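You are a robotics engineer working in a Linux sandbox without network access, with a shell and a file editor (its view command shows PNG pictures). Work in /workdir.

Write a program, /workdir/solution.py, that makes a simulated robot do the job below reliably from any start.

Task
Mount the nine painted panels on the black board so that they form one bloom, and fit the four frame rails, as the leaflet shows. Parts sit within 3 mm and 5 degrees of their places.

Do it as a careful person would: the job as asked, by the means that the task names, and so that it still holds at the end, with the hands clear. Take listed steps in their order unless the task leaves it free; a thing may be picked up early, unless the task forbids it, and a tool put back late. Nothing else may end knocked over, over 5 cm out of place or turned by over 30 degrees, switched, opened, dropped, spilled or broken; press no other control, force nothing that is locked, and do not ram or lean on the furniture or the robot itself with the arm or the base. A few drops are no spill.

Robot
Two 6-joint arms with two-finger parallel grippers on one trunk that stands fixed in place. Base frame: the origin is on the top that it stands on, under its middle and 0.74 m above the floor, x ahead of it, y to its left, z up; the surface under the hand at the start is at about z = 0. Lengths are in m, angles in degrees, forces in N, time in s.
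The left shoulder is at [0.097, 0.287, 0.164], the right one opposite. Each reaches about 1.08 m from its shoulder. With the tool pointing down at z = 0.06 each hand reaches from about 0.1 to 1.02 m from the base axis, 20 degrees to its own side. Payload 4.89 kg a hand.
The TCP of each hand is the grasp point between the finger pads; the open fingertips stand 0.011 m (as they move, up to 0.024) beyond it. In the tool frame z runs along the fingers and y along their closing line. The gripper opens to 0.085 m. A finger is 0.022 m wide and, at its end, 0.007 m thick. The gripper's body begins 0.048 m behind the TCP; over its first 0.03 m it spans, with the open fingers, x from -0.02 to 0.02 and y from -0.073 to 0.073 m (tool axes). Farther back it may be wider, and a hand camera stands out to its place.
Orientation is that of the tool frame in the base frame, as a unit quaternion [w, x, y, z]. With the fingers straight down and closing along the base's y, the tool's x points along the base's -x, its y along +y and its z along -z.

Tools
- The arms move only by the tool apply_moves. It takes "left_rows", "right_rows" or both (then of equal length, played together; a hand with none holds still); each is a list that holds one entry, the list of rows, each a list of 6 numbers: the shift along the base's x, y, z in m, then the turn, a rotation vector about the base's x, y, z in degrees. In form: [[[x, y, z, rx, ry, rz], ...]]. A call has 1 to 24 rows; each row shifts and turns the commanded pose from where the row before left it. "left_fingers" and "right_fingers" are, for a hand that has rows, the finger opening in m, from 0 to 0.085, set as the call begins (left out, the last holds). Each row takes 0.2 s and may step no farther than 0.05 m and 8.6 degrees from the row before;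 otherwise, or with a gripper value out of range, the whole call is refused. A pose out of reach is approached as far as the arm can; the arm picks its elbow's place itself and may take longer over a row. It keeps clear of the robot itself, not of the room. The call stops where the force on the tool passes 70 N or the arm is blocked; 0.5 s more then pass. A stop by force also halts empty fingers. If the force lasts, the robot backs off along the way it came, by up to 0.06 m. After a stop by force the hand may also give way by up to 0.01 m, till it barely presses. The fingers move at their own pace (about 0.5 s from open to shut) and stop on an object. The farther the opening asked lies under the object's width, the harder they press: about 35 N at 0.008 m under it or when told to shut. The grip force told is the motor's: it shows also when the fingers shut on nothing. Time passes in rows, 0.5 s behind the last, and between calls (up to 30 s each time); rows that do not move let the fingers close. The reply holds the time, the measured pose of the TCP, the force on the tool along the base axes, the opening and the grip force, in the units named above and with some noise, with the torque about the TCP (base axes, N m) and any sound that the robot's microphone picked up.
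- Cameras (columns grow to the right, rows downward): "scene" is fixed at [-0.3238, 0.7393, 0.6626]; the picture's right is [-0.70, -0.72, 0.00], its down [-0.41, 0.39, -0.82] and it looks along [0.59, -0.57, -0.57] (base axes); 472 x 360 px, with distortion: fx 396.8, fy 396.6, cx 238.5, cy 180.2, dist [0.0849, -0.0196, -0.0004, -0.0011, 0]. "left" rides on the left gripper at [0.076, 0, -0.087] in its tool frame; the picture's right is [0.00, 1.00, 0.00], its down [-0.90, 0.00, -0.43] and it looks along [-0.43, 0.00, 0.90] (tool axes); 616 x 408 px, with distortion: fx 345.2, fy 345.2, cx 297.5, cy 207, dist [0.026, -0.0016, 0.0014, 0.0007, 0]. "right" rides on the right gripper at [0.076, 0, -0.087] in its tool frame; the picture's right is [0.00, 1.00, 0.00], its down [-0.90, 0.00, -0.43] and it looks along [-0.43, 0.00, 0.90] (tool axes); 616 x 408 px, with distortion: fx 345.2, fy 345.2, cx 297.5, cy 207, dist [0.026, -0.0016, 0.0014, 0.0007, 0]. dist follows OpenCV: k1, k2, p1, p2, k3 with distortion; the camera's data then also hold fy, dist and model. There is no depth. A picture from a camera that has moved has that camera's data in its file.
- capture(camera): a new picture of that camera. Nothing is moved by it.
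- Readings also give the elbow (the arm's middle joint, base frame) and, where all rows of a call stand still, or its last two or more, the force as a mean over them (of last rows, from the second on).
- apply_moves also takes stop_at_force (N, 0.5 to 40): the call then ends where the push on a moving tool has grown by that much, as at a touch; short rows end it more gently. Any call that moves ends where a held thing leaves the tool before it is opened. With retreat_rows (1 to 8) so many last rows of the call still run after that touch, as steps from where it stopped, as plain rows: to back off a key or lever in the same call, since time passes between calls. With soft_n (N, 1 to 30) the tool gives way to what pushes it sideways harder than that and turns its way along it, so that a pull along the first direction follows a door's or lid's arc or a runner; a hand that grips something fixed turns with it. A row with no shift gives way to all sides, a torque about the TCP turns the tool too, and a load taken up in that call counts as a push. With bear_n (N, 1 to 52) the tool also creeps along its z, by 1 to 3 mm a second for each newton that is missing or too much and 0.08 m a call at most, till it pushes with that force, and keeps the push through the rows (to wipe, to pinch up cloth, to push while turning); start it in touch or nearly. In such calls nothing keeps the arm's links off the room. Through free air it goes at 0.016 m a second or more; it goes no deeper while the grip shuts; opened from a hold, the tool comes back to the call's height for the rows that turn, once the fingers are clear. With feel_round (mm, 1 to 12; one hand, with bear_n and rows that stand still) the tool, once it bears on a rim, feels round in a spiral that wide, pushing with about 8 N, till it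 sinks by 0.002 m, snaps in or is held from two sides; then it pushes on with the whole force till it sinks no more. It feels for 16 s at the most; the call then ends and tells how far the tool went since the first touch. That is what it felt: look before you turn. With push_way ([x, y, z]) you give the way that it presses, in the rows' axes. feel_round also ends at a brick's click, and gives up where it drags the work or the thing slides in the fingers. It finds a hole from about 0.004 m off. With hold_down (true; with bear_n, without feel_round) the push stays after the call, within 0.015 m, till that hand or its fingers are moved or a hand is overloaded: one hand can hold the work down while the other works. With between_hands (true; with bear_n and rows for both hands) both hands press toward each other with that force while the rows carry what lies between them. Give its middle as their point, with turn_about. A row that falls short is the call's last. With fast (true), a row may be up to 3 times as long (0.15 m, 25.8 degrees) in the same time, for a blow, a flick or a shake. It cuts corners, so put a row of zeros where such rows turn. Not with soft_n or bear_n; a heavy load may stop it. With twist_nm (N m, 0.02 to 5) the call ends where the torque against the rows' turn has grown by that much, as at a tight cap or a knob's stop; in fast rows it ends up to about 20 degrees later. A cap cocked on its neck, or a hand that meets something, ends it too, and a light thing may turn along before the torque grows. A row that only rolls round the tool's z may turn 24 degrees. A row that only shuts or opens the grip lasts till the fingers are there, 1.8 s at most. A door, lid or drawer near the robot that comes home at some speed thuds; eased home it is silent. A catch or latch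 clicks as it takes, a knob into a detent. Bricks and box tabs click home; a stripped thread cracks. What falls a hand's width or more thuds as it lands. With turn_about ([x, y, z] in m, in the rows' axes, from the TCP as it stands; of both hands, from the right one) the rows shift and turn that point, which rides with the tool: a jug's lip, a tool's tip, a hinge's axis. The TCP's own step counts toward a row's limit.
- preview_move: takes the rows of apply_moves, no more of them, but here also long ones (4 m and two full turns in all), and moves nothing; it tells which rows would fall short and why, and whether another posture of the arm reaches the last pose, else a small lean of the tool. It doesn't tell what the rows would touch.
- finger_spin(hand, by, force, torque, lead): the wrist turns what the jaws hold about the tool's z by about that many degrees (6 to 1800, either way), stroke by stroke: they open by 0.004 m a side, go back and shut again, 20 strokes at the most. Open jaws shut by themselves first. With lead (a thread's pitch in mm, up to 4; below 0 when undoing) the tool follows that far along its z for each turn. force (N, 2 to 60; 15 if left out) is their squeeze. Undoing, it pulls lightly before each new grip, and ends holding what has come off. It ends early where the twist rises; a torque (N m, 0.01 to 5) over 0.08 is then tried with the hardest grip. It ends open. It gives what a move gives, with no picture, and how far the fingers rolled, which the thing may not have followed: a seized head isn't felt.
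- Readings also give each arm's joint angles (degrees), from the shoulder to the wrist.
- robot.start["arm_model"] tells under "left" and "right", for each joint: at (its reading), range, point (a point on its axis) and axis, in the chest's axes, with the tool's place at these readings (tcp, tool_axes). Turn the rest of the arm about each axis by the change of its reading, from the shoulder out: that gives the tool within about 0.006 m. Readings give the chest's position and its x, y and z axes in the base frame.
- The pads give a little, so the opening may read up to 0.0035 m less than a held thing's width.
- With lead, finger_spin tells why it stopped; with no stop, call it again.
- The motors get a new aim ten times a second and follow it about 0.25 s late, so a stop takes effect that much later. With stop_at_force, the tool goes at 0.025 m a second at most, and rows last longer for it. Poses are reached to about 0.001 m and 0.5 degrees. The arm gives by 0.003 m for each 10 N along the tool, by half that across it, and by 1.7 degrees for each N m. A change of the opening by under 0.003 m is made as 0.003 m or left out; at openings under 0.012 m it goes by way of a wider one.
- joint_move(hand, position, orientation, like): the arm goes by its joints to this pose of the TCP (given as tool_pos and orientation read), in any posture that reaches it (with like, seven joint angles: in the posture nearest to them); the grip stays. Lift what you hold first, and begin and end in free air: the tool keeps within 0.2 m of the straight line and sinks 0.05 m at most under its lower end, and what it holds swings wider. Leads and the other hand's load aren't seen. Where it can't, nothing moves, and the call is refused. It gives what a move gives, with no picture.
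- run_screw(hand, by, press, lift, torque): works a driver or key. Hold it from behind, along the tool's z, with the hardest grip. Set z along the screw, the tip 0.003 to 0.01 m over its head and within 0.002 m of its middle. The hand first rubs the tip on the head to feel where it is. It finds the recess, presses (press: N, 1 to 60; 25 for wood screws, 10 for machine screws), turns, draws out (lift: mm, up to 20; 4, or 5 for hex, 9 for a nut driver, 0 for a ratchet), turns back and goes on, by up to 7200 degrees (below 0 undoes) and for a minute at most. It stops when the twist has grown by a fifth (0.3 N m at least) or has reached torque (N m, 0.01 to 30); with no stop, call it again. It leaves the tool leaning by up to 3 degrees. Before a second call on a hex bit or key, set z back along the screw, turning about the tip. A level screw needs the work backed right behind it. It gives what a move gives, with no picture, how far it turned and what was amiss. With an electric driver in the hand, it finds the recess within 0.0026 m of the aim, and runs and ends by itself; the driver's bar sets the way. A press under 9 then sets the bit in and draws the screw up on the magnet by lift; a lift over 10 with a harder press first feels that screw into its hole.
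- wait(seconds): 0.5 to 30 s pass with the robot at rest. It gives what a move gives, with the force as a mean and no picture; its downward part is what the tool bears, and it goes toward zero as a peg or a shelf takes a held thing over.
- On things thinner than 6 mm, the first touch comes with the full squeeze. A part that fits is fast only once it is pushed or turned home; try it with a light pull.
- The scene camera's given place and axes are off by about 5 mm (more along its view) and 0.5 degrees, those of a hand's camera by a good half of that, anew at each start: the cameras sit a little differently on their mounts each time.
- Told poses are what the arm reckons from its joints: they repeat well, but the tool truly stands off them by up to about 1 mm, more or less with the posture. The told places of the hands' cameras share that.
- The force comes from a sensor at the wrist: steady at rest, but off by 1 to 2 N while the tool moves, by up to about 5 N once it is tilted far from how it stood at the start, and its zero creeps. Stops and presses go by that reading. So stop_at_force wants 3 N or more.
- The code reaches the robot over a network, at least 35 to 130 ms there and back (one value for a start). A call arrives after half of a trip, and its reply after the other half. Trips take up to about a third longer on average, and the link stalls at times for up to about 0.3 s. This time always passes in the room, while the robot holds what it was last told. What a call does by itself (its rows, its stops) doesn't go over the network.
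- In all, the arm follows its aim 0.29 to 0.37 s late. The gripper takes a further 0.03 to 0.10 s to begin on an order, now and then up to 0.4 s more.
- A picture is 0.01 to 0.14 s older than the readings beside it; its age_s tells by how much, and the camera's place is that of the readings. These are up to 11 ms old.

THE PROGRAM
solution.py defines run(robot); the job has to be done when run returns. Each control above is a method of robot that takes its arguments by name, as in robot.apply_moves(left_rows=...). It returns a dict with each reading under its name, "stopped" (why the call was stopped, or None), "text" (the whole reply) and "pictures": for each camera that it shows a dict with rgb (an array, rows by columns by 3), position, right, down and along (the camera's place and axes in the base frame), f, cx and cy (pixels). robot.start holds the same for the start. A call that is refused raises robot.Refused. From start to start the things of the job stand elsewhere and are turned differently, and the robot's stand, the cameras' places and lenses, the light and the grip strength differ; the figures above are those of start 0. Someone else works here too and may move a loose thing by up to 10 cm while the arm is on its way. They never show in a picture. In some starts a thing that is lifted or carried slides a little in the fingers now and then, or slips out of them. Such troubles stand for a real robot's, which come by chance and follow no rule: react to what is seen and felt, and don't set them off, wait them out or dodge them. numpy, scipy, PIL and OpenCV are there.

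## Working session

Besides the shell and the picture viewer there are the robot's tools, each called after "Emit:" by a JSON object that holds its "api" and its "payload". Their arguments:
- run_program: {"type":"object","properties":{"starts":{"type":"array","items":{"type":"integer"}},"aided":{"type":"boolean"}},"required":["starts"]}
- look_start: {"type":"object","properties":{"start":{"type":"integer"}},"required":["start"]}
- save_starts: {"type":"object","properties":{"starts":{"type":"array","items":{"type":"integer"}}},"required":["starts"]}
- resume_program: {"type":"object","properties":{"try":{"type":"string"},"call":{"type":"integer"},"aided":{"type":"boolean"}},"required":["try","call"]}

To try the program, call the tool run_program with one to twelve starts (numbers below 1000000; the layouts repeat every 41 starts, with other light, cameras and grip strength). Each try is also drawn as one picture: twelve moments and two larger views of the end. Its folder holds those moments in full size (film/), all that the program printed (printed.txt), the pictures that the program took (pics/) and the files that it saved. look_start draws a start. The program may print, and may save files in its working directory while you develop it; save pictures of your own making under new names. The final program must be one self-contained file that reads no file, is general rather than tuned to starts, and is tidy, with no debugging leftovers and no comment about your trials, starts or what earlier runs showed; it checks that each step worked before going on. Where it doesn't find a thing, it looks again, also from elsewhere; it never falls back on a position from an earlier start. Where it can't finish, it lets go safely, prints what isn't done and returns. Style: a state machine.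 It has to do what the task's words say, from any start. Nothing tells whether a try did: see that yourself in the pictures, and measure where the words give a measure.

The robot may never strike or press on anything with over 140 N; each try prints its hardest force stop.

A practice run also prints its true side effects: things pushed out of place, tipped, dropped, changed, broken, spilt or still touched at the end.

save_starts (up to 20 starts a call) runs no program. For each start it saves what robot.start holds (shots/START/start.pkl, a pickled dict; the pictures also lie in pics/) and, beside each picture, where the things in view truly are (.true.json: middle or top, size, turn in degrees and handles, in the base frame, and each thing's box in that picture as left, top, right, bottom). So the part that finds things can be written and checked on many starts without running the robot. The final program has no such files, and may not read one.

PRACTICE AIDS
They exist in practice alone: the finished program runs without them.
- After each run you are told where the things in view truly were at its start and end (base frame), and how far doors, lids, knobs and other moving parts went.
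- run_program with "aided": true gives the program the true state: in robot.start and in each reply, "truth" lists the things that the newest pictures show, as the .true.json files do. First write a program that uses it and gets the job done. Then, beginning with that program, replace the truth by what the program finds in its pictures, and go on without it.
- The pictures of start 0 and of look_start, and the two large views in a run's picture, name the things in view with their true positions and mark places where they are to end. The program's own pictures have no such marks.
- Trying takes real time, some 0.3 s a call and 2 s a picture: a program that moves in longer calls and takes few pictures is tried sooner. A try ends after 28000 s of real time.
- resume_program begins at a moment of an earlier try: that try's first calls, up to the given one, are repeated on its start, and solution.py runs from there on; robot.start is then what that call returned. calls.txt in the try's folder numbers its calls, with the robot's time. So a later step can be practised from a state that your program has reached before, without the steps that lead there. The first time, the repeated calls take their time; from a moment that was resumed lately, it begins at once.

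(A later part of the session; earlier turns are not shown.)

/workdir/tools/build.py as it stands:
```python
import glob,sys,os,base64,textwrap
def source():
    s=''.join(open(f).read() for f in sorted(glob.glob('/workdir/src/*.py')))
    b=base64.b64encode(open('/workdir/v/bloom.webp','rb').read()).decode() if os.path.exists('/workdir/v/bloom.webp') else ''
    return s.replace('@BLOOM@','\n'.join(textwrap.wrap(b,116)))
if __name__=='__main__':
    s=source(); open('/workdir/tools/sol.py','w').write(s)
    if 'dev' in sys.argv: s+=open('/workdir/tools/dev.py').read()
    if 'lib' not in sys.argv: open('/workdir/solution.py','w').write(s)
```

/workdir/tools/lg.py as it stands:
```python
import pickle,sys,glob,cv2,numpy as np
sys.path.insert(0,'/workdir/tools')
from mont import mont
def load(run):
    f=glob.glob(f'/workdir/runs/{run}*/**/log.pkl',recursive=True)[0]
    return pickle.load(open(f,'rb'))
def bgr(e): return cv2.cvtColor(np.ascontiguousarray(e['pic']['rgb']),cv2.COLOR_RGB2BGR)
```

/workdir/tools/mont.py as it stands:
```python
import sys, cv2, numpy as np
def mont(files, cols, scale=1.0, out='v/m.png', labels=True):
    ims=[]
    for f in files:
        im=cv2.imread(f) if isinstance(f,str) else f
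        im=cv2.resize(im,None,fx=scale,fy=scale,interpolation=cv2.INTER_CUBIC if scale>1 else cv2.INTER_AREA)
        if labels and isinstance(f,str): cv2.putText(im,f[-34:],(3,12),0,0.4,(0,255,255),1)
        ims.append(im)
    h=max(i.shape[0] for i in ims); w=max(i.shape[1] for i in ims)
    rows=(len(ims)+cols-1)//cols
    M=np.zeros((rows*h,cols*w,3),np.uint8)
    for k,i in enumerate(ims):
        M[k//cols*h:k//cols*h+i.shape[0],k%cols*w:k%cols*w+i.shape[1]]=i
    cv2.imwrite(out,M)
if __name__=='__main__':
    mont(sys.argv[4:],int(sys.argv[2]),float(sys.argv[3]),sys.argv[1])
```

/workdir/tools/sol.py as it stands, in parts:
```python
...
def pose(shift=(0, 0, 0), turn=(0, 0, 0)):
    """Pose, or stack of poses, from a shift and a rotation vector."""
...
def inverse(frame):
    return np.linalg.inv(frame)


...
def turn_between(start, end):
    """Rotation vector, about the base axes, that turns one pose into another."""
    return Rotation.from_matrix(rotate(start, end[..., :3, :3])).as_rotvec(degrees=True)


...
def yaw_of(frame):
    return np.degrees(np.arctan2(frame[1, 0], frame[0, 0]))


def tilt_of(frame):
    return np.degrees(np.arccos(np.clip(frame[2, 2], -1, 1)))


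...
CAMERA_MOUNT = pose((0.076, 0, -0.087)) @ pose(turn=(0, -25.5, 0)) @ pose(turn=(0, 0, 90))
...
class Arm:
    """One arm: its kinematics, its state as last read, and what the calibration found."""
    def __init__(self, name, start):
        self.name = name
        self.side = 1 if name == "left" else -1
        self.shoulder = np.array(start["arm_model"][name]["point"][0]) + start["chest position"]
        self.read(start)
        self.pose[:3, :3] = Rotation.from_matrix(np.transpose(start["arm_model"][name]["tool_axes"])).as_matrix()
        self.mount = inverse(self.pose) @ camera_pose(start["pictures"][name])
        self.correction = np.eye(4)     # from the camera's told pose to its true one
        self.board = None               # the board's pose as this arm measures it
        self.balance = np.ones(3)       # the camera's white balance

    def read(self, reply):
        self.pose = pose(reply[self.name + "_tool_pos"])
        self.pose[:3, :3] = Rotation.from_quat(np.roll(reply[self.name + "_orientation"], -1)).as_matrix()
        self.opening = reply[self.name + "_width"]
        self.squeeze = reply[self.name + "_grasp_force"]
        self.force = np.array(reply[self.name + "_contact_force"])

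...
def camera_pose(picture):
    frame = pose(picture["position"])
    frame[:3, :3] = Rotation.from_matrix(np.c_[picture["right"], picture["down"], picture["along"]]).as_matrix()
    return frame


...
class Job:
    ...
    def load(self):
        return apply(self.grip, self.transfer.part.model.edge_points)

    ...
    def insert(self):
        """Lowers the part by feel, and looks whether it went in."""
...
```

```bash
cd /workdir && cut -c1-200 runs/011_start5/printed.txt | sed -n '150,$p' | grep -v '^ *[0-9]* *[0-9]*s cpu....\? \(align>insert\|insert>align\)' | head -80; echo; grep slid runs/010_start3/printed.txt | cut -c1-200 | head -30; grep -A2 calibrate runs/010_start3/printed.txt | head; cat > /tmp/a.py <<'E'
import sys; sys.path.insert(0,'/workdir/tools')
from t import *
st,log=pickle.load(open('runs/011_start5/log.pkl','rb'))
for i in range(339,352):
    name,kw,e=log[i-1]
    if name=='apply_moves':
        rows=np.array(kw['left_rows'][0]); print(i,len(rows),'sum',rows.sum(0)*[1000,1000,1000,1,1,1],{k:v for k,v in kw.items() if 'rows' not in k},'->',np.array(e['left_tool_pos'])*1000,e['left_orientation'],e['left_contact_force'],e['stopped'])
    else: print(i,name)
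print(log[343][2]['text'])
E
python3 /tmp/a.py
```

```text
insert: short rail won't go in
 425   631s cpu 0.0 recover>choose 
 429   631s cpu 0.0 choose>seek right short rail try 2
 429   634s cpu 0.3 seek>plan missing clock face
 431   634s cpu 0.5 plan>approach right short rail at [ 0.328 -0.073  0.036] w 0.018 tilt 0 cost 1.1 open 0.040 out 0.000 rel 0.0055 SEAT
 431   650s cpu 0.4 approach>choose err [0.7 1.9 7.1] -0.1 tilt 1.8/0 
 437   650s cpu 0.0 choose>plan right short rail try 3
 437   650s cpu 0.6 plan>approach right short rail at [ 0.333 -0.073  0.027] w 0.018 tilt 0 cost 1.9 open 0.040 out 0.000 rel 0.0 SEAT
 437   652s cpu 0.4 approach>choose err [ 1.6  1.3 -0.9] -0.2 tilt 0.6/0 
 441   652s cpu 0.0 choose>plan right short rail try 4
 441   652s cpu32.3 plan>approach right short rail at [ 0.334 -0.074  0.019] w 0.018 tilt 50 cost 8.4 open 0.040 out 0.000 rel 0.0 SEAT
 441   690s cpu 0.4 approach>choose err [ 2.4  1.7 -0.9] -0.2 tilt 0.4/0 
 446   690s cpu 0.0 choose>plan right short rail try 5
 446   690s cpu27.0 plan>approach right short rail at [ 0.334 -0.073  0.019] w 0.018 tilt 40 cost 7.4 open 0.040 out 0.000 rel 0.0 SEAT
 446   726s cpu 0.4 approach>grasp err [0.7 1.3 0.5] -0.1 tilt 0.4/0 
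 451   731s cpu 0.0 grasp>lift w 0.0182 F [ 1.7 -0.4 -0.7]
 458   739s cpu 0.2 insert>release slid [-1.86  -0.143  1.967] [ 0.1 -1.4  0. ] rel 0.0 F [-0.2 -0.2  3.6] | off [-0.208  0.404 -1.761] [ 0.5 -1.4 -0.2] max 0.9 1.0
 463   744s cpu 0.3 verify>choose err [-0.   1.3 -0. ] 0.0 tilt 0.0/0 | off [-0.205  0.415 -0.316] [ 0.4 -0.1 -0.1] max 0.7 -0.1
 464   744s cpu 0.0 choose>plan far long rail try 1
 464   744s cpu 0.5 plan>approach right long rail at [ 0.333 -0.196  0.011] w 0.018 tilt 0 cost 1.0 open 0.040 out 0.000 rel 0.0055 SEAT
 464   748s cpu 0.4 approach>grasp err [ 0.9  1.4 -0.2] 0.0 tilt 0.0/0 
 468   753s cpu 0.0 grasp>lift w 0.0182 F [1.1 0.  0.5]
 475   763s cpu 0.2 insert>release slid [-0.02   0.233  0.481] [ 0.   0.  -0.2] rel 0.0055 F [-2.5 -1.1  0.9] | off [1.024 0.45  5.244] [ 0.  -0.2  0.1] max 1.3 5.3
 480   768s cpu 0.2 verify>choose err [-0.1  1.3 -0. ] 0.0 tilt 0.0/0 | off [ 0.695  0.608 -0.925] [ 0.4  0.8 -0. ] max 1.0 0.1
 481   768s cpu 0.0 choose>plan near long rail try 1
 481   768s cpu 0.5 plan>approach left long rail at [ 0.283 -0.29   0.011] w 0.018 tilt 0 cost 1.0 open 0.040 out 0.000 rel 0.0055 SEAT
 481   789s cpu 0.6 approach>grasp err [ 0.3  1.6 -0.3] 0.3 tilt 0.0/0 
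 489   794s cpu 0.0 grasp>lift w 0.0182 F [0.1 0.6 1.3]
insert: long rail won't go in
 578   894s cpu 0.0 recover>choose 
 582   894s cpu 0.0 choose>seek near long rail try 2
 582   897s cpu 0.3 seek>plan missing clock face
 584   897s cpu 0.7 plan>approach left long rail at [0.234 0.034 0.03 ] w 0.018 tilt 0 cost 1.8 open 0.040 out 0.000 rel 0.0 SEAT
 584   900s cpu 0.3 approach>grasp err [ 0.8  1.7 -0.9] 0.1 tilt 0.3/0 
 588   906s cpu 0.0 grasp>lift w 0.0182 F [0.4 1.  1.6]
insert: long rail won't go in
 677  1000s cpu 0.0 recover>choose 
 681  1000s cpu 0.0 choose>seek near long rail try 3
 681  1003s cpu 0.2 seek>plan missing clock face
 683  1003s cpu 0.4 plan>approach left long rail at [0.234 0.033 0.03 ] w 0.018 tilt 0 cost 1.0 open 0.040 out 0.000 rel 0.0055 SEAT
 683  1006s cpu 0.2 approach>grasp err [ 1.6  1.3 -0.8] 0.1 tilt 0.3/0 
 687  1011s cpu 0.0 grasp>lift w 0.0182 F [0.8 0.5 0.9]
insert: the left arm did not get through: out of reach
 707  1036s cpu 0.0 recover>choose 
 711  1036s cpu 0.0 choose>seek near long rail try 4
 711  1038s cpu 0.2 seek>plan missing clock face
 713  1038s cpu 0.5 plan>approach left long rail at [0.234 0.034 0.03 ] w 0.018 tilt 0 cost 1.8 open 0.040 out 0.000 rel 0.0 SEAT
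 713  1042s cpu 0.2 approach>grasp err [ 1.2  1.2 -0.7] 0.1 tilt 0.3/0 
 717  1047s cpu 0.0 grasp>lift w 0.0182 F [0.2 0.  0.5]
insert: long rail won't go in
 806  1140s cpu 0.0 recover>choose 
 810  1140s cpu 0.0 choose>seek near long rail try 5
 810  1143s cpu 0.2 seek>plan missing clock face
 812  1143s cpu 0.6 plan>approach left long rail at [0.233 0.034 0.03 ] w 0.018 tilt 0 cost 1.8 open 0.040 out 0.000 rel 0.0 SEAT
 812  1146s cpu 0.2 approach>grasp err [ 1.4  1.7 -0.4] -0.1 tilt 0.2/0 
 816  1152s cpu 0.0 grasp>lift w 0.0182 F [0.2 0.7 0.9]
insert: long rail won't go in
 905  1246s cpu 0.0 recover>choose 
 909  1246s cpu 0.0 choose>seek near long rail try 6
 909  1248s cpu 0.2 seek>plan missing clock face
 911  1248s cpu 0.6 plan>approach left long rail at [0.234 0.033 0.03 ] w 0.018 tilt 0 cost 1.8 open 0.040 out 0.000 rel 0.0 SEAT
 911  1252s cpu 0.3 approach>grasp err [ 1.2  1.3 -0.6] 0.1 tilt 0.4/0 
 915  1257s cpu 0.0 grasp>lift w 0.0182 F [0.5 0.  0.4]
insert: long rail won't go in
1004  1351s cpu 0.0 recover>choose 
1008  1351s cpu 0.0 choose>seek near long rail try 7
1008  1354s cpu 0.2 seek>plan missing clock face
1010  1354s cpu 0.6 plan>approach left long rail at [0.234 0.033 0.03 ] w 0.018 tilt 0 cost 1.8 open 0.040 out 0.000 rel 0.0 SEAT
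1010  1357s cpu 0.3 approach>grasp err [ 0.8  2.  -0.9] 0.0 tilt 1.9/0 
1014  1363s cpu 0.0 grasp>lift w 0.0182 F [0.1 0.5 0.8]
insert: long rail won't go in
1103  1456s cpu 0.0 recover>choose 
1107  1456s cpu 0.0 choose>seek near long rail try 8
1107  1459s cpu 0.2 seek>plan missing clock face
1109  1459s cpu 0.4 plan>approach left long rail at [0.234 0.034 0.03 ] w 0.018 tilt 0 cost 1.0 open 0.040 out 0.000 rel 0.0055 SEAT
1109  1462s cpu 0.2 approach>grasp err [ 0.9  1.6 -0.4] 0.2 tilt 0.4/0 
1113  1467s cpu 0.0 grasp>lift w 0.0182 F [0.2 0.7 0.3]
insert: the left arm did not get through: out of reach
1173  1533s cpu 0.0 recover>choose 
1177  1533s cpu 0.0 choose>seek near long rail try 9

  53   140s cpu 0.2 align>insert slid [-0.717  0.582 -0.82 ] [-0.3  0.7  0.5] rel 0.0 F [-0.1 -0.4  0.6] 
  55   141s cpu 0.2 insert>release slid [-0.248  0.346  0.434] [-0.1 -2.   0.2] rel 0.0 F [0.2 0.  0.3] | off [ 0.191  0.366 -1.448] [ 0.2 -2.  -0.4] max 0.8 -0.8
  73   167s cpu 0.2 align>insert slid [-0.764  1.49  -0.698] [ 0.5 -0.   0.1] rel 0.0 F [-0.2 -0.3  0.1] 
  75   169s cpu 0.2 insert>release slid [ 0.166  0.07  -0.371] [ 0.3 -0.7 -0.1] rel 0.0 F [ 0.8 -2.1  1.6] | off [-0.786  0.586  0.096] [-0.9 -0.2  0.1] max 1.2 0.6
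 105   219s cpu 0.2 align>insert slid [-0.927  0.765  1.295] [ 0.5  0.5 -0.3] rel 0.0 F [-0.2 -0.4  0.3] 
 107   221s cpu 0.2 insert>release slid [ 0.004 -0.005  0.086] [ 0.3 -1.1 -0. ] rel 0.0 F [0.1 0.3 1.9] | off [-0.029 -0.702 -0.358] [-0.3 -1.2 -0.2] max 0.9 0.2
   2    14s cpu 8.3 find_board>calibrate missing clock face,panel 2,panel 5,panel 9,long rail
   6    84s cpu24.4 calibrate>survey missing clock face,panel 2,panel 5,panel 9,long rail
      left [ 2.507  0.475 -0.097] [-0.268 -0.281  0.178] [330.777  80.757   1.929] [-0.053  0.185 -0.011]
      right [ 0.161 -0.939 -3.986] [-0.285  0.168 -0.112] [331.862  81.672   0.658] [ 0.181  0.077 -0.016]
339 4 sum [0. 0. 0. 0. 0. 0.] {'left_fingers': 0.006999999999999999} -> [ 372.5 -247.2   31.2] [-0.003, 1.0, 0.001, -0.001] [0.3, 0.2, 1.3] None
340 4 sum [ 0.     0.    44.734  0.     0.     0.   ] {} -> [ 372.4 -247.8   75.4] [-0.001, 1.0, 0.001, 0.002] [0.2, 0.7, -0.6] None
341 8 sum [ -6.13  174.613   0.534   0.231   0.343   0.145] {} -> [365.8 -72.9  75.7] [-0.003, 1.0, 0.0, -0.003] [0.1, -0.2, -0.6] None
342 capture
343 5 sum [ 1.991  1.287 -7.166 -0.247  0.625 -0.132] {} -> [368.  -71.5  69. ] [-0.002, 1.0, 0.0, -0.007] [0.4, 0.9, 0.4] None
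344 7 sum [ -0.209  -0.113 -20.966  -0.133   0.166  -0.133] {'stop_at_force': 14} -> [368.4 -71.9  62.1] [-0.001, 1.0, 0.001, -0.003] [0.9, 1.0, 1.7] stopped in row 6 (left hand): the force on the tool changed by as much as was asked; the commanded pose now lies on the row's line, as far along as the tool got
345 capture
346 3 sum [ 0.     0.    14.962  0.     0.     0.   ] {} -> [368.4 -71.9  77.1] [0.0, 1.0, 0.001, -0.006] [0.1, 0.4, -0.6] None
347 capture
348 5 sum [-0.827  0.456 -9.824  0.033 -0.256 -0.251] {} -> [367.4 -71.   67.5] [0.0, 1.0, -0.004, -0.006] [0.3, 0.5, 0.0] None
349 7 sum [  0.173  -0.444 -20.724   0.036  -0.256   0.322] {'stop_at_force': 14} -> [367.3 -71.   62.1] [0.001, 1.0, -0.003, -0.002] [1.0, 0.6, 1.3] stopped in row 5 (left hand): the force on the tool changed by as much as was asked; the commanded pose now lies on the row's line, as far along as the tool got
350 capture
351 3 sum [ 0.     0.    15.326  0.     0.     0.   ] {} -> [367.4 -71.3  77.4] [-0.003, 1.0, -0.003, -0.003] [0.7, 0.6, -0.6] None
time: 542.2
left_tool_pos: [0.3684, -0.0719, 0.0621]
left_orientation: [-0.001, 1.0, 0.001, -0.003]
left_contact_force: [0.9, 1.0, 1.7]
left_ft_torque: [-0.15, 0.03, 0.05]
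left_width: 0.0182
left_grasp_force: 42.5
left_joint angles: [44.5, 22.8, 0.0, 107.0, 129.6, 89.9, -135.4]
left_elbow: [0.173, 0.2992, 0.5559]
right_tool_pos: [0.3481, -0.4462, 0.3801]
right_orientation: [-0.001, 0.279, 0.96, -0.001]
right_contact_force: [0.4, -0.8, -0.7]
right_ft_torque: [0.11, 0.06, 0.04]
right_width: 0.0851
right_grasp_force: 0.0
right_joint angles: [-32.7, -31.7, 0.0, 107.4, 75.7, 90.1, -0.3]
right_elbow: [-0.1239, -0.294, 0.5259]
left joints allow a turn about the tool's z of: [40.0, -310.0]
chest position: [-0.0, -0.0002, 0.164]
chest axes: [[1.0, 0.0, 0.0], [0.0, 1.0, 0.0], [0.0, 0.0, 1.0]]
stopped in row 6 (left hand): the force on the tool changed by as much as was asked; the commanded pose now lies on the row's line, as far along as the tool got
```

```bash
cd /workdir && cat > /tmp/a.py <<'E'
import sys; sys.path.insert(0,'/workdir/tools')
from t import *
for run in ('011_start5','010_start3'):
  st,log=pickle.load(open(f'runs/{run}/log.pkl','rb'))
  arms={h:Arm(h,st) for h in('left','right')}
  for h,a in arms.items(): print(h,'mount',a.mount[:3,3]*1000, turn_between(CAMERA_MOUNT,a.mount), st[h+'_tool_pos'], st[h+'_orientation'], st['pictures'][h]['position'])
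  n=0
  for i,(name,kw,e) in enumerate(log,1):
    if 'left_tool_pos' in e:
        for a in arms.values(): a.read(e)
    if name=='capture' and i<360:
        a=arms[kw['camera']]; p=e['pictures'][a.name]; tool=camera_pose(p)@inverse(a.mount); d=inverse(a.pose)@tool
        n+=1
        if n%3==0 or i>335: print(i,a.name,d[:3,3]*1000,turn_between(np.eye(4),d),p.get('age_s'), 'roll %.0f'%yaw_of(a.pose))
print({k:v for k,v in p.items() if k!='rgb'})
E
python3 /tmp/a.py
```

```text
left mount [ 76.166   1.711 -86.73 ] [-0.046 -0.015 -0.065] [0.5857, 0.4697, 0.2494] [0.0, 0.0, 1.0, 0.0] [0.509 0.471 0.336]
right mount [ 75.556   0.981 -87.737] [-0.031 -0.014 -0.073] [0.5597, -0.0375, 0.2473] [0.0, 0.0, 1.0, 0.001] [ 0.484 -0.037  0.335]
9 right [ 1.988 -1.84  -0.094] [0.027 0.069 0.012] 0.028 roll 30
15 right [-0.525 -0.427  0.094] [-0.02   0.002 -0.03 ] 0.014 roll -150
23 left [ 1.322 -3.615 -0.137] [0.07 0.02 0.08] 0.043 roll 0
29 left [ 0.981 -0.096 -0.125] [0.069 0.074 0.015] 0.048 roll 150
35 right [1.137 0.256 0.443] [-0.002 -0.056 -0.032] 0.035 roll 150
41 left [-0.576 -1.396 -0.654] [ 0.09  -0.042  0.007] 0.019 roll -120
49 left [-0.99  -1.49  -0.162] [ 0.054 -0.03   0.031] 0.048 roll -112
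62 left [ 0.117 -0.024 -0.512] [-0.001 -0.005 -0.065] 0.04 roll 180
75 left [ 0.301 -0.532 -0.166] [-0.044 -0.118  0.045] 0.037 roll -180
90 left [-1.04  -2.109 -0.331] [ 0.065 -0.056  0.063] 0.034 roll -90
98 left [-0.688 -2.564 -0.361] [ 0.094  0.006 -0.086] 0.027 roll -90
105 left [-0.728 -2.375 -0.615] [ 0.067 -0.023 -0.021] 0.036 roll -91
113 left [-0.716 -2.254 -0.341] [ 0.015 -0.017  0.   ] 0.04 roll -90
120 left [-0.897 -1.99  -0.591] [-0.007  0.015  0.029] 0.021 roll -90
128 left [-0.75  -2.354 -0.668] [0.151 0.017 0.042] 0.038 roll -92
135 left [-1.045 -2.432 -0.422] [ 0.116 -0.076  0.075] 0.046 roll -91
143 left [-0.874 -2.563 -0.899] [ 0.077 -0.008 -0.019] 0.047 roll -92
150 left [-1.082 -2.208 -0.196] [ 0.041 -0.068 -0.008] 0.043 roll -92
158 left [-0.839 -2.312 -0.51 ] [ 0.117 -0.048  0.017] 0.035 roll -91
172 left [ 0.072 -0.261 -0.069] [ 0.003 -0.099 -0.005] 0.048 roll 180
183 left [ 0.706  0.07  -0.026] [ 0.002 -0.03  -0.003] 0.025 roll 169
194 left [ 2.382 -1.324  0.031] [0.06  0.    0.043] 0.049 roll 90
206 left [-1.004 -1.698 -0.529] [ 0.002 -0.081  0.01 ] 0.05 roll -106
219 left [-0.029 -0.533  0.002] [-0.012  0.034  0.01 ] 0.044 roll -179
232 left [-0.346 -2.284 -1.214] [ 0.08  -0.018 -0.089] 0.039 roll -90
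239 left [-0.351 -2.514 -1.084] [ 0.228 -0.02   0.066] 0.032 roll -90
247 left [ 0.02  -2.408 -0.778] [0.064 0.007 0.066] 0.042 roll -89
254 left [-0.55  -2.33  -1.126] [ 0.129 -0.027 -0.048] 0.042 roll -90
265 left [-1.031 -2.37  -0.094] [ 0.082 -0.008 -0.029] 0.02 roll -85
278 left [-1.227 -2.606 -0.245] [ 0.071 -0.021  0.069] 0.026 roll -90
292 left [-0.883 -1.156 -0.382] [0.084 0.069 0.007] 0.024 roll -120
304 left [ 0.11  -0.132 -0.166] [-0.041 -0.029  0.071] 0.024 roll -180
316 right [0.177 0.309 0.092] [ 0.047 -0.046 -0.051] 0.036 roll 176
329 right [-0.068  0.509 -0.004] [ 0.028 -0.037 -0.06 ] 0.019 roll -180
336 left [ 1.106 -3.509 -0.127] [ 0.067 -0.004  0.019] 0.024 roll 0
342 left [ 1.167 -3.364 -0.082] [ 0.032  0.035 -0.011] 0.035 roll 0
345 left [ 1.323 -3.446 -0.154] [ 0.08   0.136 -0.004] 0.019 roll 0
347 left [ 1.186 -3.672 -0.319] [ 0.06  -0.009  0.02 ] 0.037 roll 0
350 left [ 1.217 -3.161 -0.142] [ 0.102 -0.042  0.003] 0.025 roll -0
352 left [ 1.045 -3.765 -0.096] [0.108 0.026 0.005] 0.023 roll -0
355 left [ 1.193 -3.237 -0.063] [0.072 0.028 0.055] 0.037 roll 0
357 left [ 1.067 -3.94  -0.139] [ 0.153  0.005 -0.011] 0.045 roll -0
left mount [ 76.457   1.197 -86.64 ] [0.016 0.063 0.018] [0.5798, 0.5299, 0.2853] [0.0, 0.0, 1.0, -0.001] [0.503 0.531 0.372]
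right mount [ 76.131   0.916 -87.149] [0.016 0.051 0.034] [0.4749, -0.003, 0.2815] [0.001, 0.003, 1.0, 0.002] [ 0.399 -0.002  0.368]
9 right [ 0.361 -1.504 -0.55 ] [-0.03  -0.109 -0.049] 0.119 roll 30
15 right [-0.124  0.061 -0.316] [-0.075  0.059 -0.039] 0.12 roll -150
23 left [-0.587 -2.313 -0.561] [-0.056 -0.037  0.   ] 0.111 roll 0
29 left [ 0.774 -0.482 -0.392] [ 0.108  0.014 -0.027] 0.112 roll 150
35 right [ 0.964 -0.172 -0.099] [0.007 0.105 0.041] 0.121 roll 150
41 left [-0.272  0.013 -0.529] [-0.095 -0.013  0.002] 0.115 roll -150
54 left [-0.022 -0.082 -0.244] [ 0.024  0.017 -0.042] 0.116 roll 180
63 left [ 0.203  0.03  -0.348] [ 0.04  -0.071  0.018] 0.13 roll -180
74 left [ 0.815 -1.411 -0.37 ] [ 0.089 -0.038  0.014] 0.124 roll 90
83 left [ 0.879 -1.053 -0.316] [ 0.089 -0.091 -0.019] 0.107 roll 112
99 left [ 0.074  0.149 -0.438] [-0.033  0.089 -0.   ] 0.109 roll 180
113 left [ 0.072 -0.206 -0.265] [-0.008  0.076  0.001] 0.118 roll 180
119 left [ 0.682 -0.635  0.043] [ 0.009 -0.01   0.06 ] 0.1 roll 150
125 left [ 1.07  -0.917  0.276] [ 0.002 -0.038 -0.015] 0.104 roll 120
133 left [ 0.868 -1.493  0.201] [ 0.1   -0.087  0.02 ] 0.117 roll 90
139 left [-0.606 -1.808 -0.835] [-0.081 -0.099  0.056] 0.101 roll -30
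147 left [-1.185 -1.133 -0.696] [-0.104 -0.005 -0.096] 0.114 roll -60
153 left [-0.231  0.012 -0.64 ] [ 0.035  0.063 -0.026] 0.125 roll -150
159 left [ 0.868 -0.707  0.098] [ 0.037 -0.013  0.095] 0.118 roll 150
178 right [ 0.794 -0.067 -0.048] [-0.079  0.107 -0.034] 0.127 roll 180
195 left [ 0.29  -0.112  0.097] [-0.031 -0.003  0.048] 0.126 roll -180
{'position': array([0.194, 0.022, 0.157]), 'right': array([ 0.002,  1.   , -0.002]), 'down': array([ 0.903, -0.   ,  0.429]), 'along': array([ 0.429, -0.003, -0.903]), 'f': 345.2, 'cx': 297.5, 'cy': 207.0, 'fy': 345.2, 'dist': array([ 0.026, -0.002,  0.001,  0.001,  0.   ]), 'model': 'radial', 'age_s': 0.118}
```

```bash
cd /workdir && cat > /tmp/a.py <<'E'
import sys; sys.path.insert(0,'/workdir/tools')
from t import *
for run in ('011_start5','010_start3','011_start15'):
  st,log=pickle.load(open(f'runs/{run}/log.pkl','rb'))
  arms={h:Arm(h,st) for h in('left','right')}
  D={'left':[],'right':[]}
  for i,(name,kw,e) in enumerate(log,1):
    if 'left_tool_pos' in e:
        for a in arms.values(): a.read(e)
    if name=='capture' and i<500:
        a=arms[kw['camera']]; p=e['pictures'][a.name]; c=camera_pose(p); tool=c@inverse(CAMERA_MOUNT)
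        D[a.name].append(np.r_[i,(tool[:3,3]-a.pose[:3,3])*1000,turn_between(a.pose,tool),a.pose[:3,3],yaw_of(a.pose),180-tilt_of(a.pose)])
  for h,d in D.items():
    d=np.array(d); print(run,h,len(d),d[:,1:7].mean(0),d[:,1:7].std(0))
    if run=='011_start5': print(d[::max(1,len(d)//16)].round(2))
print([repr(x) for x in p['position']],[repr(x) for x in p['right']])
print(st['arm_model']['left'])
E
python3 /tmp/a.py
```

```text
011_start5 left 128 [ 0.585  1.31   0.018  0.038 -0.025  0.075] [0.576 0.583 0.254 0.044 0.041 0.048]
[[  23.      1.46    1.75   -0.11    0.02   -0.     -0.02    0.3    -0.02    0.1     0.23    0.23]
 [  41.     -0.12    0.72    0.17    0.04   -0.04    0.07    0.52    0.34    0.25 -120.11   25.53]
 [  72.     -0.18    1.53   -0.12    0.06   -0.03    0.01    0.27   -0.03    0.07 -179.89    0.36]
 [ 100.      0.34    0.52    0.05    0.07    0.06    0.01    0.27    0.1     0.08  -89.6    10.14]
 [ 120.      0.12    0.8     0.2    -0.      0.06    0.03    0.27    0.1     0.07  -90.23   10.73]
 [ 140.      0.43    0.37    0.23    0.03    0.01    0.2     0.27    0.1     0.07  -91.69   20.3 ]
 [ 162.      0.53    0.62    0.24    0.06   -0.06    0.08    0.27    0.1     0.11  -91.41   10.4 ]
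 [ 194.      0.56    2.53    0.19   -0.01    0.01    0.02    0.33    0.09    0.07   89.68   10.63]
 [ 229.      0.6     0.82    0.6     0.03    0.      0.03    0.39    0.05    0.07  -89.5    40.02]
 [ 249.      0.39    0.78    0.29   -0.02    0.03    0.02    0.39    0.05    0.07  -89.91   41.87]
 [ 278.      0.74    1.09   -0.      0.04   -0.03   -0.      0.27    0.04    0.11  -89.84    0.58]
 [ 311.     -0.52    1.65   -0.04    0.05   -0.      0.16    0.33    0.03    0.12  179.66    0.36]
 [ 357.      1.22    2.07   -0.12    0.11    0.01    0.07    0.37   -0.07    0.08   -0.34    0.62]
 [ 377.      1.29    1.52   -0.31    0.08   -0.06    0.01    0.37   -0.07    0.08    0.46    0.81]
 [ 397.      1.46    1.39   -0.18    0.07    0.      0.12    0.37   -0.07    0.08   -0.35    0.77]
 [ 417.      1.44    1.51   -0.24    0.08   -0.02    0.07    0.37   -0.07    0.08    0.23    1.26]]
011_start5 right 24 [ 0.483  1.289  0.734  0.037 -0.024  0.081] [0.316 0.217 0.181 0.048 0.046 0.048]
[[   4.      0.14    1.32    1.13   -0.      0.01    0.03    0.33    0.2     0.34 -179.88   25.18]
 [   6.      0.03    1.3     0.78   -0.03    0.      0.12    0.54    0.03    0.36  179.85   26.02]
 [   9.      1.09    1.46    0.49    0.04   -0.04    0.06    0.43    0.11    0.15   30.08   12.73]
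 [  11.      1.09    1.17    0.55    0.09   -0.08    0.13    0.3    -0.02    0.1    -0.23    0.11]
 [  13.      0.45    1.21    0.52    0.02   -0.05    0.14    0.37    0.07    0.1  -119.9     0.11]
 [  15.      0.5     1.1     0.67    0.05    0.01    0.1     0.26   -0.04    0.17 -150.09    0.47]
 [  17.      0.35    1.44    0.66    0.07    0.09    0.11    0.26    0.1     0.17  150.34    0.16]
 [  19.      0.62    1.9     0.64    0.05    0.03   -0.01    0.36   -0.01    0.1   119.74    0.32]
 [  35.      0.28    1.43    0.58    0.03   -0.1     0.08    0.36   -0.26    0.25  149.98   25.54]
 [ 316.      0.39    1.41    0.67   -0.02   -0.06    0.12    0.22   -0.15    0.11  175.64    0.23]
 [ 322.      0.21    1.25    0.91    0.07   -0.01    0.09    0.3     0.14    0.08  180.      0.11]
 [ 325.      0.7     1.26    0.75   -0.01   -0.03    0.16    0.3     0.14    0.05 -179.66    0.51]
 [ 329.      0.52    1.63    0.77    0.     -0.05    0.13    0.3     0.14    0.12 -179.66    0.51]
 [ 437.      0.24    1.53    0.69   -0.04   -0.01    0.12    0.29   -0.07    0.13  179.65    1.38]
 [ 441.      0.63    1.11    0.69    0.05   -0.06    0.02    0.3    -0.07    0.13 -179.76    1.69]
 [ 446.      1.29    1.28    0.94   -0.     -0.09    0.01    0.24   -0.07    0.12    0.14   50.16]
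 [ 451.      0.44    1.43    1.22    0.05   -0.04    0.08    0.43   -0.07    0.12 -179.9    39.62]
 [ 457.      0.17    1.14    0.81    0.11    0.03    0.04    0.43   -0.07    0.08 -179.49   39.88]
 [ 460.      0.24    1.      0.81    0.14   -0.01    0.06    0.43   -0.08    0.05 -179.97   39.99]
 [ 464.      0.06    1.25    0.81   -0.05    0.04    0.1     0.43   -0.08    0.12 -179.92   39.99]
 [ 468.      0.42    1.32    0.73    0.06   -0.06    0.09    0.3    -0.2     0.11  179.89    0.26]
 [ 474.      0.56    1.13    0.43    0.02    0.01    0.13    0.43   -0.      0.08  -89.84    0.16]
 [ 477.      0.72    0.95    0.6     0.1    -0.07    0.02    0.43   -0.      0.05  -89.67    0.58]
 [ 481.      0.43    0.92    0.79    0.08   -0.04    0.01    0.43   -0.      0.12  -89.19    0.58]]
010_start3 left 53 [-0.55   1.067  0.038 -0.032  0.049 -0.018] [0.302 0.31  0.159 0.047 0.049 0.044]
010_start3 right 12 [-0.35   0.918  0.468 -0.027  0.083 -0.015] [0.354 0.195 0.178 0.048 0.056 0.052]
011_start15 left 67 [ 1.058  0.226  0.089 -0.028 -0.019 -0.016] [0.301 0.355 0.189 0.042 0.04  0.045]
011_start15 right 8 [ 0.855  0.056  0.481 -0.014 -0.025 -0.002] [0.221 0.177 0.135 0.05  0.027 0.043]
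['np.float64(0.5024)', 'np.float64(-0.2432)', 'np.float64(0.2707)'] ['np.float64(-0.8686)', 'np.float64(-0.4955)', 'np.float64(-0.0076)']
{'at': [-23.69, -9.95, 0.0, 114.55, 104.57, 90.0, -23.77], 'range': [[-170.0, 170.0], [-95.0, 112.0], [0.0, 0.0], [2.0, 164.0], [-66.0, 273.0], [-170.0, 170.0], [-175.0, 175.0]], 'point': [[0.06, 0.42, 0.0], [0.1155, 0.2936, 0.0], [0.1155, 0.2936, 0.0], [-0.0044, 0.3841, 0.4186], [0.3429, 0.5365, 0.3198], [0.394, 0.4202, 0.3198], [0.4855, 0.4604, 0.2198]], 'axis': [[0.0, 0.0, -1.0], [-0.4018, 0.9157, 0.0], [0.0, 0.0, 0.0], [-0.4018, 0.9157, 0.0], [0.4018, -0.9157, 0.0], [0.9157, 0.4018, -0.0006], [0.0005, 0.0002, 1.0]], 'slides': [False, False, False, False, False, False, False], 'tcp': [0.4854, 0.4603, 0.0777], 'tool_axes': [[-1.0, 0.0013, 0.0005], [0.0013, 1.0, -0.0002], [-0.0005, -0.0002, -1.0]]}
```

```bash
cd /workdir && cat > /tmp/a.py <<'E'
import sys; sys.path.insert(0,'/workdir/tools')
from t import *
st,log=pickle.load(open('runs/011_start5/log.pkl','rb'))
for i in range(339,366):
    name,kw,e=log[i-1]
    if name=='apply_moves': print(i,e['time'],e['right_tool_pos'],e['right_orientation'],e['right_joint angles'])
print([k for k in log[341][2]]); print(log[341][2]['text'])
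import glob
L=load('009_start4'); print(type(L),len(L),L[0].keys())
E
python3 /tmp/a.py; cat tools/lg.py tools/base.py; ls runs/009_start4 runs/007_start4; head -60 runs/007_start4/printed.txt | cut -c1-220
```

```text
339 534.7 [0.348, -0.4461, 0.3801] [-0.001, 0.279, 0.96, -0.001] [-32.7, -31.7, 0.0, 107.4, 75.7, 90.1, -0.3]
340 536.1 [0.3481, -0.4461, 0.3801] [-0.001, 0.279, 0.96, -0.001] [-32.7, -31.7, 0.0, 107.4, 75.7, 90.1, -0.3]
341 538.4 [0.3481, -0.4461, 0.3801] [-0.001, 0.279, 0.96, -0.001] [-32.7, -31.7, 0.0, 107.4, 75.7, 90.1, -0.3]
343 540.4 [0.3481, -0.4461, 0.3801] [-0.001, 0.279, 0.96, -0.001] [-32.7, -31.7, 0.0, 107.4, 75.7, 90.1, -0.3]
344 542.2 [0.3481, -0.4462, 0.3801] [-0.001, 0.279, 0.96, -0.001] [-32.7, -31.7, 0.0, 107.4, 75.7, 90.1, -0.3]
346 543.7 [0.3481, -0.4461, 0.3801] [-0.001, 0.279, 0.96, -0.001] [-32.7, -31.7, 0.0, 107.4, 75.7, 90.1, -0.3]
348 545.7 [0.3481, -0.4462, 0.3801] [-0.001, 0.279, 0.96, -0.001] [-32.7, -31.7, 0.0, 107.4, 75.7, 90.1, -0.3]
349 547.4 [0.348, -0.4462, 0.3801] [-0.001, 0.279, 0.96, -0.001] [-32.7, -31.7, 0.0, 107.4, 75.7, 90.1, -0.3]
351 548.9 [0.3481, -0.4462, 0.3801] [-0.001, 0.279, 0.96, -0.001] [-32.7, -31.7, 0.0, 107.4, 75.7, 90.1, -0.3]
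353 550.9 [0.348, -0.4462, 0.3801] [-0.001, 0.279, 0.96, -0.001] [-32.7, -31.7, 0.0, 107.4, 75.7, 90.1, -0.3]
354 552.6 [0.3481, -0.4461, 0.3801] [-0.001, 0.279, 0.96, -0.001] [-32.7, -31.7, 0.0, 107.4, 75.7, 90.1, -0.3]
356 554.1 [0.3481, -0.4462, 0.3801] [-0.001, 0.279, 0.96, -0.001] [-32.7, -31.7, 0.0, 107.4, 75.7, 90.1, -0.3]
358 556.1 [0.348, -0.4461, 0.3801] [-0.001, 0.279, 0.96, -0.001] [-32.7, -31.7, 0.0, 107.4, 75.7, 90.1, -0.3]
359 557.8 [0.3481, -0.4462, 0.3801] [-0.001, 0.279, 0.96, -0.001] [-32.7, -31.7, 0.0, 107.4, 75.7, 90.1, -0.3]
361 559.4 [0.3481, -0.4461, 0.3801] [-0.001, 0.279, 0.96, -0.001] [-32.7, -31.7, 0.0, 107.4, 75.7, 90.1, -0.3]
363 561.3 [0.3481, -0.4462, 0.3801] [-0.001, 0.279, 0.96, -0.001] [-32.7, -31.7, 0.0, 107.4, 75.7, 90.1, -0.3]
364 563.0 [0.348, -0.4461, 0.3801] [-0.001, 0.279, 0.96, -0.001] [-32.7, -31.7, 0.0, 107.4, 75.7, 90.1, -0.3]
['stopped', 'text', 'taken', 'truth', 'pictures']
taken
<class 'list'> 78 dict_keys(['name', 'cam', 'pic', 'truth', 'opening', 'tool', 'mount', 'other'])
import pickle,sys,glob,cv2,numpy as np
sys.path.insert(0,'/workdir/tools')
from mont import mont
def load(run):
    f=glob.glob(f'/workdir/runs/{run}*/**/log.pkl',recursive=True)[0]
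    return pickle.load(open(f,'rb'))
def bgr(e): return cv2.cvtColor(np.ascontiguousarray(e['pic']['rgb']),cv2.COLOR_RGB2BGR)
import numpy as np, pickle, time
from scipy.spatial.transform import Rotation as Rot
DOWN=Rot.from_quat([0,1,0,0])
def rot_of(q): return Rot.from_quat([q[1],q[2],q[3],q[0]])
class B:
    def __init__(s,robot):
        s.r=robot; s.last=robot.start; s.log=[]
        s.cmd={h:(np.array(s.last[h+'_tool_pos'],float),rot_of(s.last[h+'_orientation'])) for h in('left','right')}
    def go(s,h,p,R=None,fingers=None,step=0.05,**kw):
        p0,R0=s.cmd[h]
        if np.linalg.norm(p0-s.last[h+'_tool_pos'])>0.004 or (R0*rot_of(s.last[h+'_orientation']).inv()).magnitude()>0.03:
            print('resync',p0,s.last[h+'_tool_pos']); p0,R0=np.array(s.last[h+'_tool_pos'],float),rot_of(s.last[h+'_orientation'])
        if R is None: R=R0
        p=np.array(p,float); d=p-p0; rv=(R*R0.inv()).as_rotvec(degrees=True)
        n=int(max(1,np.ceil(np.linalg.norm(d)/step/0.98),np.ceil(np.linalg.norm(rv)/8.4)))
        rows=[list(map(float,np.r_[d/n,rv/n]))]*n
        for i in range(0,n,24):
            a={h+'_rows':[rows[i:i+24]]}
            if fingers is not None: a[h+'_fingers']=fingers
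            s.last=s.r.apply_moves(**a,**kw)
            if s.last['stopped']: break
        s.cmd[h]=(p,R)
        if s.last['stopped']:
            print('STOP',s.last['stopped']); s.cmd[h]=(np.array(s.last[h+'_tool_pos'],float),rot_of(s.last[h+'_orientation']))
        return s.last
    def snap(s,h,name=''):
        r=s.r.capture(camera=h); pic=dict(r['pictures'][h]); pic['rgb']=np.array(pic['rgb'])
        s.log.append(dict(name=name,cam=h,pic=pic,truth=r.get('truth'),reply={k:v for k,v in r.items() if k not in('pictures','truth')}))
        return r
    def look(s,h,target,dist,pitch=0,yaw=0,name=''):
        """camera axis pitched 'pitch' from vertical, aimed at target"""
        R=Rot.from_euler('z',yaw,degrees=True)*Rot.from_euler('y',-(pitch-25.5),degrees=True)*DOWN
        along=R.apply([-0.431,0,0.902]); c=np.array(target)-dist*along
        s.go(h,c-R.apply([0.076,0,-0.087]),R); return s.snap(h,name)
    def save(s): pickle.dump(s.log,open('log.pkl','wb'))
def Z(a): return Rot.from_euler('z',a,degrees=True)
def show(tag,r,h):
    print(tag,r['time'],r[h+'_tool_pos'],r[h+'_orientation'],r[h+'_contact_force'],r[h+'_ft_torque'],r[h+'_width'],r[h+'_grasp_force'],r['stopped'],[k+str(v) for k,v in r.items() if not k.startswith(('left_','right_','chest','left joints','right joints')) and k not in('stopped','text','time','truth','pictures')])
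runs/007_start4:
calls.txt
film
film.png
log.pkl
pics
printed.txt
solution.py

runs/009_start4:
calls.txt
film
film.png
log.pkl
pics
printed.txt
solution.py
arr 5.6 [0.4295, 0.3905, 0.0397] [-0.001, 0.0, 1.0, -0.002] [-0.5, -0.2, -0.1] [0.03, -0.1, 0.0] 0.0851 0.0 None []
wait 6.7 [0.4293, 0.3905, 0.0393] [0.0, 0.0, 1.0, 0.0] [0.1, -0.4, 0.2] [0.05, 0.01, 0.0] 0.0851 0.1 None []
wait 7.7 [0.4293, 0.3905, 0.0393] [0.0, 0.0, 1.0, 0.0] [-0.3, -0.4, 0.3] [0.04, -0.03, 0.0] 0.0851 0.1 None []
wait 8.8 [0.4293, 0.3905, 0.0393] [0.0, 0.0, 1.0, 0.0] [-0.1, -0.4, 0.1] [0.06, 0.0, 0.0] 0.0851 0.0 None []
STOP stopped in row 13 (left hand): the force on the tool changed by as much as was asked; the commanded pose now lies on the row's line, as far along as the tool got
touch 0.085 14.5 [0.4294, 0.3906, 0.0111] [0.0, 0.0, 1.0, 0.0] [-0.1, 0.2, 1.2] [-0.02, -0.03, -0.02] 0.0851 0.0 stopped in row 13 (left hand): the force on the tool changed by as much as was asked; the commanded pose no
    15.6 [0.4294, 0.3906, 0.0111] [0.0, 0.0, 1.0, 0.0] [-0.2, -0.2, 0.7] [0.03, -0.03, 0.0] 0.0851 0.2 None []
STOP stopped in row 11 (left hand): the force on the tool changed by as much as was asked; the commanded pose now lies on the row's line, as far along as the tool got
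touch 0.07 20.9 [0.4311, 0.3898, 0.0164] [0.0, 0.0, 1.0, 0.0] [0.2, -0.1, 0.5] [0.01, 0.0, -0.01] 0.0704 0.1 stopped in row 11 (left hand): the force on the tool changed by as much as was asked; the commanded pose now li
    21.9 [0.431, 0.3898, 0.0164] [0.0, 0.0, 1.0, 0.0] [0.1, -0.2, 0.5] [0.02, 0.01, 0.0] 0.0704 0.4 None []
STOP stopped in row 8 (left hand): the force on the tool changed by as much as was asked; the commanded pose now lies on the row's line, as far along as the tool got
touch 0.055 27.4 [0.4295, 0.3904, 0.0199] [0.0, 0.0, 1.0, 0.0] [0.0, -0.1, 0.8] [0.0, -0.05, 0.03] 0.0557 0.2 stopped in row 8 (left hand): the force on the tool changed by as much as was asked; the commanded pose now li
    28.4 [0.4295, 0.3904, 0.0199] [0.0, 0.0, 1.0, 0.0] [0.1, 0.0, 0.7] [0.0, 0.01, 0.02] 0.0557 0.0 None []
STOP stopped in row 7 (left hand): the force on the tool changed by as much as was asked; the commanded pose now lies on the row's line, as far along as the tool got
touch 0.04 33.6 [0.4302, 0.3897, 0.0227] [0.0, 0.0, 1.0, 0.0] [0.2, -0.2, 1.2] [0.03, -0.02, 0.01] 0.04 0.0 stopped in row 7 (left hand): the force on the tool changed by as much as was asked; the commanded pose now lies
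    34.7 [0.4302, 0.3897, 0.0227] [0.0, 0.0, 1.0, 0.0] [0.1, -0.4, 0.6] [0.06, -0.01, 0.0] 0.04 0.0 None []
STOP stopped in row 7 (left hand): the force on the tool changed by as much as was asked; the commanded pose now lies on the row's line, as far along as the tool got
touch 0.025 39.8 [0.4301, 0.3897, 0.0242] [0.0, 0.0, 1.0, 0.0] [0.2, -0.3, 1.2] [0.05, 0.01, -0.01] 0.0248 0.1 stopped in row 7 (left hand): the force on the tool changed by as much as was asked; the commanded pose now l
    40.9 [0.43, 0.3897, 0.0242] [0.0, 0.0, 1.0, 0.0] [0.1, -0.3, 0.6] [0.04, 0.0, -0.01] 0.0253 0.0 None []
down 48.6 [0.2691, 0.2502, 0.0258] [-0.001, 0.282, 0.959, 0.001] [0.0, -0.2, 0.4] [0.05, 0.0, 0.01] 0.0757 0.0 None []
grip 49.7 [0.2691, 0.2502, 0.0258] [0.0, 0.282, 0.959, 0.001] [0.2, -0.4, 0.8] [0.05, 0.01, -0.01] 0.058 38.5 None []
    50.8 [0.2691, 0.2502, 0.0258] [0.0, 0.282, 0.959, 0.001] [0.2, -0.3, 0.9] [0.03, -0.01, -0.01] 0.058 38.8 None []
lift 51.8 [0.2679, 0.2506, 0.0694] [-0.001, 0.282, 0.959, 0.001] [0.1, -0.2, -0.5] [0.03, 0.02, -0.02] 0.058 38.9 None []
STOP stopped in row 3 (left hand): the force on the tool changed by as much as was asked; the commanded pose now lies on the row's line, as far along as the tool got
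place 0 0 69.5 [0.3265, 0.0339, 0.0494] [0.002, 0.001, 1.0, 0.001] [0.1, -0.3, 1.0] [0.02, -0.01, 0.0] 0.058 38.4 stopped in row 3 (left hand): the force on the tool changed by as much as was asked; the commanded pose no
STOP stopped in row 3 (left hand): the force on the tool changed by as much as was asked; the commanded pose now lies on the row's line, as far along as the tool got
place 0 0.002 72.5 [0.3273, 0.0355, 0.0496] [-0.003, 0.001, 1.0, 0.0] [0.0, -0.3, 0.6] [0.04, -0.03, 0.0] 0.058 38.8 stopped in row 3 (left hand): the force on the tool changed by as much as was asked; the commanded pose
STOP stopped in row 3 (left hand): the force on the tool changed by as much as was asked; the commanded pose now lies on the row's line, as far along as the tool got
place 0 0.003 75.6 [0.3278, 0.0363, 0.0495] [0.003, -0.003, 1.0, -0.003] [0.0, -0.4, 0.7] [0.04, -0.06, 0.0] 0.058 38.7 stopped in row 3 (left hand): the force on the tool changed by as much as was asked; the commanded p
STOP stopped in row 3 (left hand): the force on the tool changed by as much as was asked; the commanded pose now lies on the row's line, as far along as the tool got
place 0 0.004 78.7 [0.3274, 0.0373, 0.0497] [-0.003, 0.002, 1.0, 0.0] [0.2, -0.2, 0.9] [-0.01, 0.0, 0.0] 0.058 38.7 stopped in row 3 (left hand): the force on the tool changed by as much as was asked; the commanded pose 
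STOP stopped in row 3 (left hand): the force on the tool changed by as much as was asked; the commanded pose now lies on the row's line, as far along as the tool got
place 0 0.005 81.8 [0.3281, 0.0384, 0.0494] [0.001, -0.003, 1.0, 0.002] [0.6, -0.4, 0.9] [0.01, 0.05, 0.0] 0.058 38.9 stopped in row 3 (left hand): the force on the tool changed by as much as was asked; the commanded pos
STOP stopped in row 3 (left hand): the force on the tool changed by as much as was asked; the commanded pose now lies on the row's line, as far along as the tool got
place 0 -0.003 84.8 [0.3275, 0.0308, 0.0493] [0.001, 0.002, 1.0, 0.002] [0.1, -0.1, 0.6] [0.01, 0.02, 0.0] 0.058 38.8 stopped in row 3 (left hand): the force on the tool changed by as much as was asked; the commanded pos
STOP stopped in row 3 (left hand): the force on the tool changed by as much as was asked; the commanded pose now lies on the row's line, as far along as the tool got
place 0 -0.004 87.8 [0.3273, 0.0293, 0.0497] [-0.002, 0.002, 1.0, -0.004] [-0.1, -0.1, 0.3] [-0.03, 0.02, 0.0] 0.058 39.1 stopped in row 3 (left hand): the force on the tool changed by as much as was asked; the commanded
STOP stopped in row 5 (left hand): the force on the tool changed by as much as was asked; the commanded pose now lies on the row's line, as far along as the tool got
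place 0.003 0 91.2 [0.3311, 0.0335, 0.047] [0.003, -0.003, 1.0, 0.002] [1.9, 0.9, 1.1] [0.1, -0.07, -0.04] 0.058 38.4 stopped in row 5 (left hand): the force on the tool changed by as much as was asked; the commanded pos
STOP stopped in row 5 (left hand): the force on the tool changed by as much as was asked; the commanded pose now lies on the row's line, as far along as the tool got
place 0.004 0 94.6 [0.3317, 0.0338, 0.0468] [-0.002, 0.0, 1.0, 0.003] [0.7, 0.3, 0.1] [0.09, 0.01, 0.02] 0.058 39.0 stopped in row 5 (left hand): the force on the tool changed by as much as was asked; the commanded pose 
STOP stopped in row 4 (left hand): the force on the tool changed by as much as was asked; the commanded pose now lies on the row's line, as far along as the tool got
place -0.003 0 97.8 [0.3245, 0.0329, 0.0494] [0.0, 0.001, 1.0, -0.002] [0.0, -0.5, 0.8] [0.04, -0.03, -0.01] 0.058 39.0 stopped in row 4 (left hand): the force on the tool changed by as much as was asked; the commanded p
STOP stopped in row 3 (left hand): the force on the tool changed by as much as was asked; the commanded pose now lies on the row's line, as far along as the tool got
place -0.004 0 100.8 [0.3233, 0.0337, 0.0497] [-0.001, 0.001, 1.0, -0.002] [0.0, -0.3, 0.5] [-0.01, 0.01, -0.02] 0.058 38.8 stopped in row 3 (left hand): the force on the tool changed by as much as was asked; the command
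STOP stopped in row 4 (left hand): the force on the tool changed by as much as was asked; the commanded pose now lies on the row's line, as far along as the tool got
place 0 0 104.1 [0.3277, 0.0333, 0.0495] [0.003, 0.0, 1.0, 0.0] [-0.4, -0.3, 0.9] [0.03, -0.08, -0.01] 0.058 38.6 stopped in row 4 (left hand): the force on the tool changed by as much as was asked; the commanded pose no
STOP stopped in row 3 (left hand): the force on the tool changed by as much as was asked; the commanded pose now lies on the row's line, as far along as the tool got
place 106.3 [0.3277, 0.0332, 0.0495] [0.003, 0.0, 1.0, 0.0] [-0.2, -0.1, 0.7] [-0.01, -0.07, -0.01] 0.058 39.2 stopped in row 3 (left hand): the force on the tool changed by as much as was asked; the commanded pose now l
open 107.5 [0.3276, 0.0333, 0.0495] [0.003, 0.0, 1.0, 0.0] [-0.1, -0.1, 0.0] [0.0, -0.02, -0.01] 0.0639 0.1 None []
[{'name': 'painted panel', 'centre': [0.41, 0.284, 0.009], 'size': [0.058, 0.043, 0.018], 'yaw': -73.0, 'tilt': 0, 'foot_top_z': [0.0, 0.018]}, {'name': 'painted panel', 'centre': [0.321, 0.035, 0.024], 'size': [0.058, 0
```

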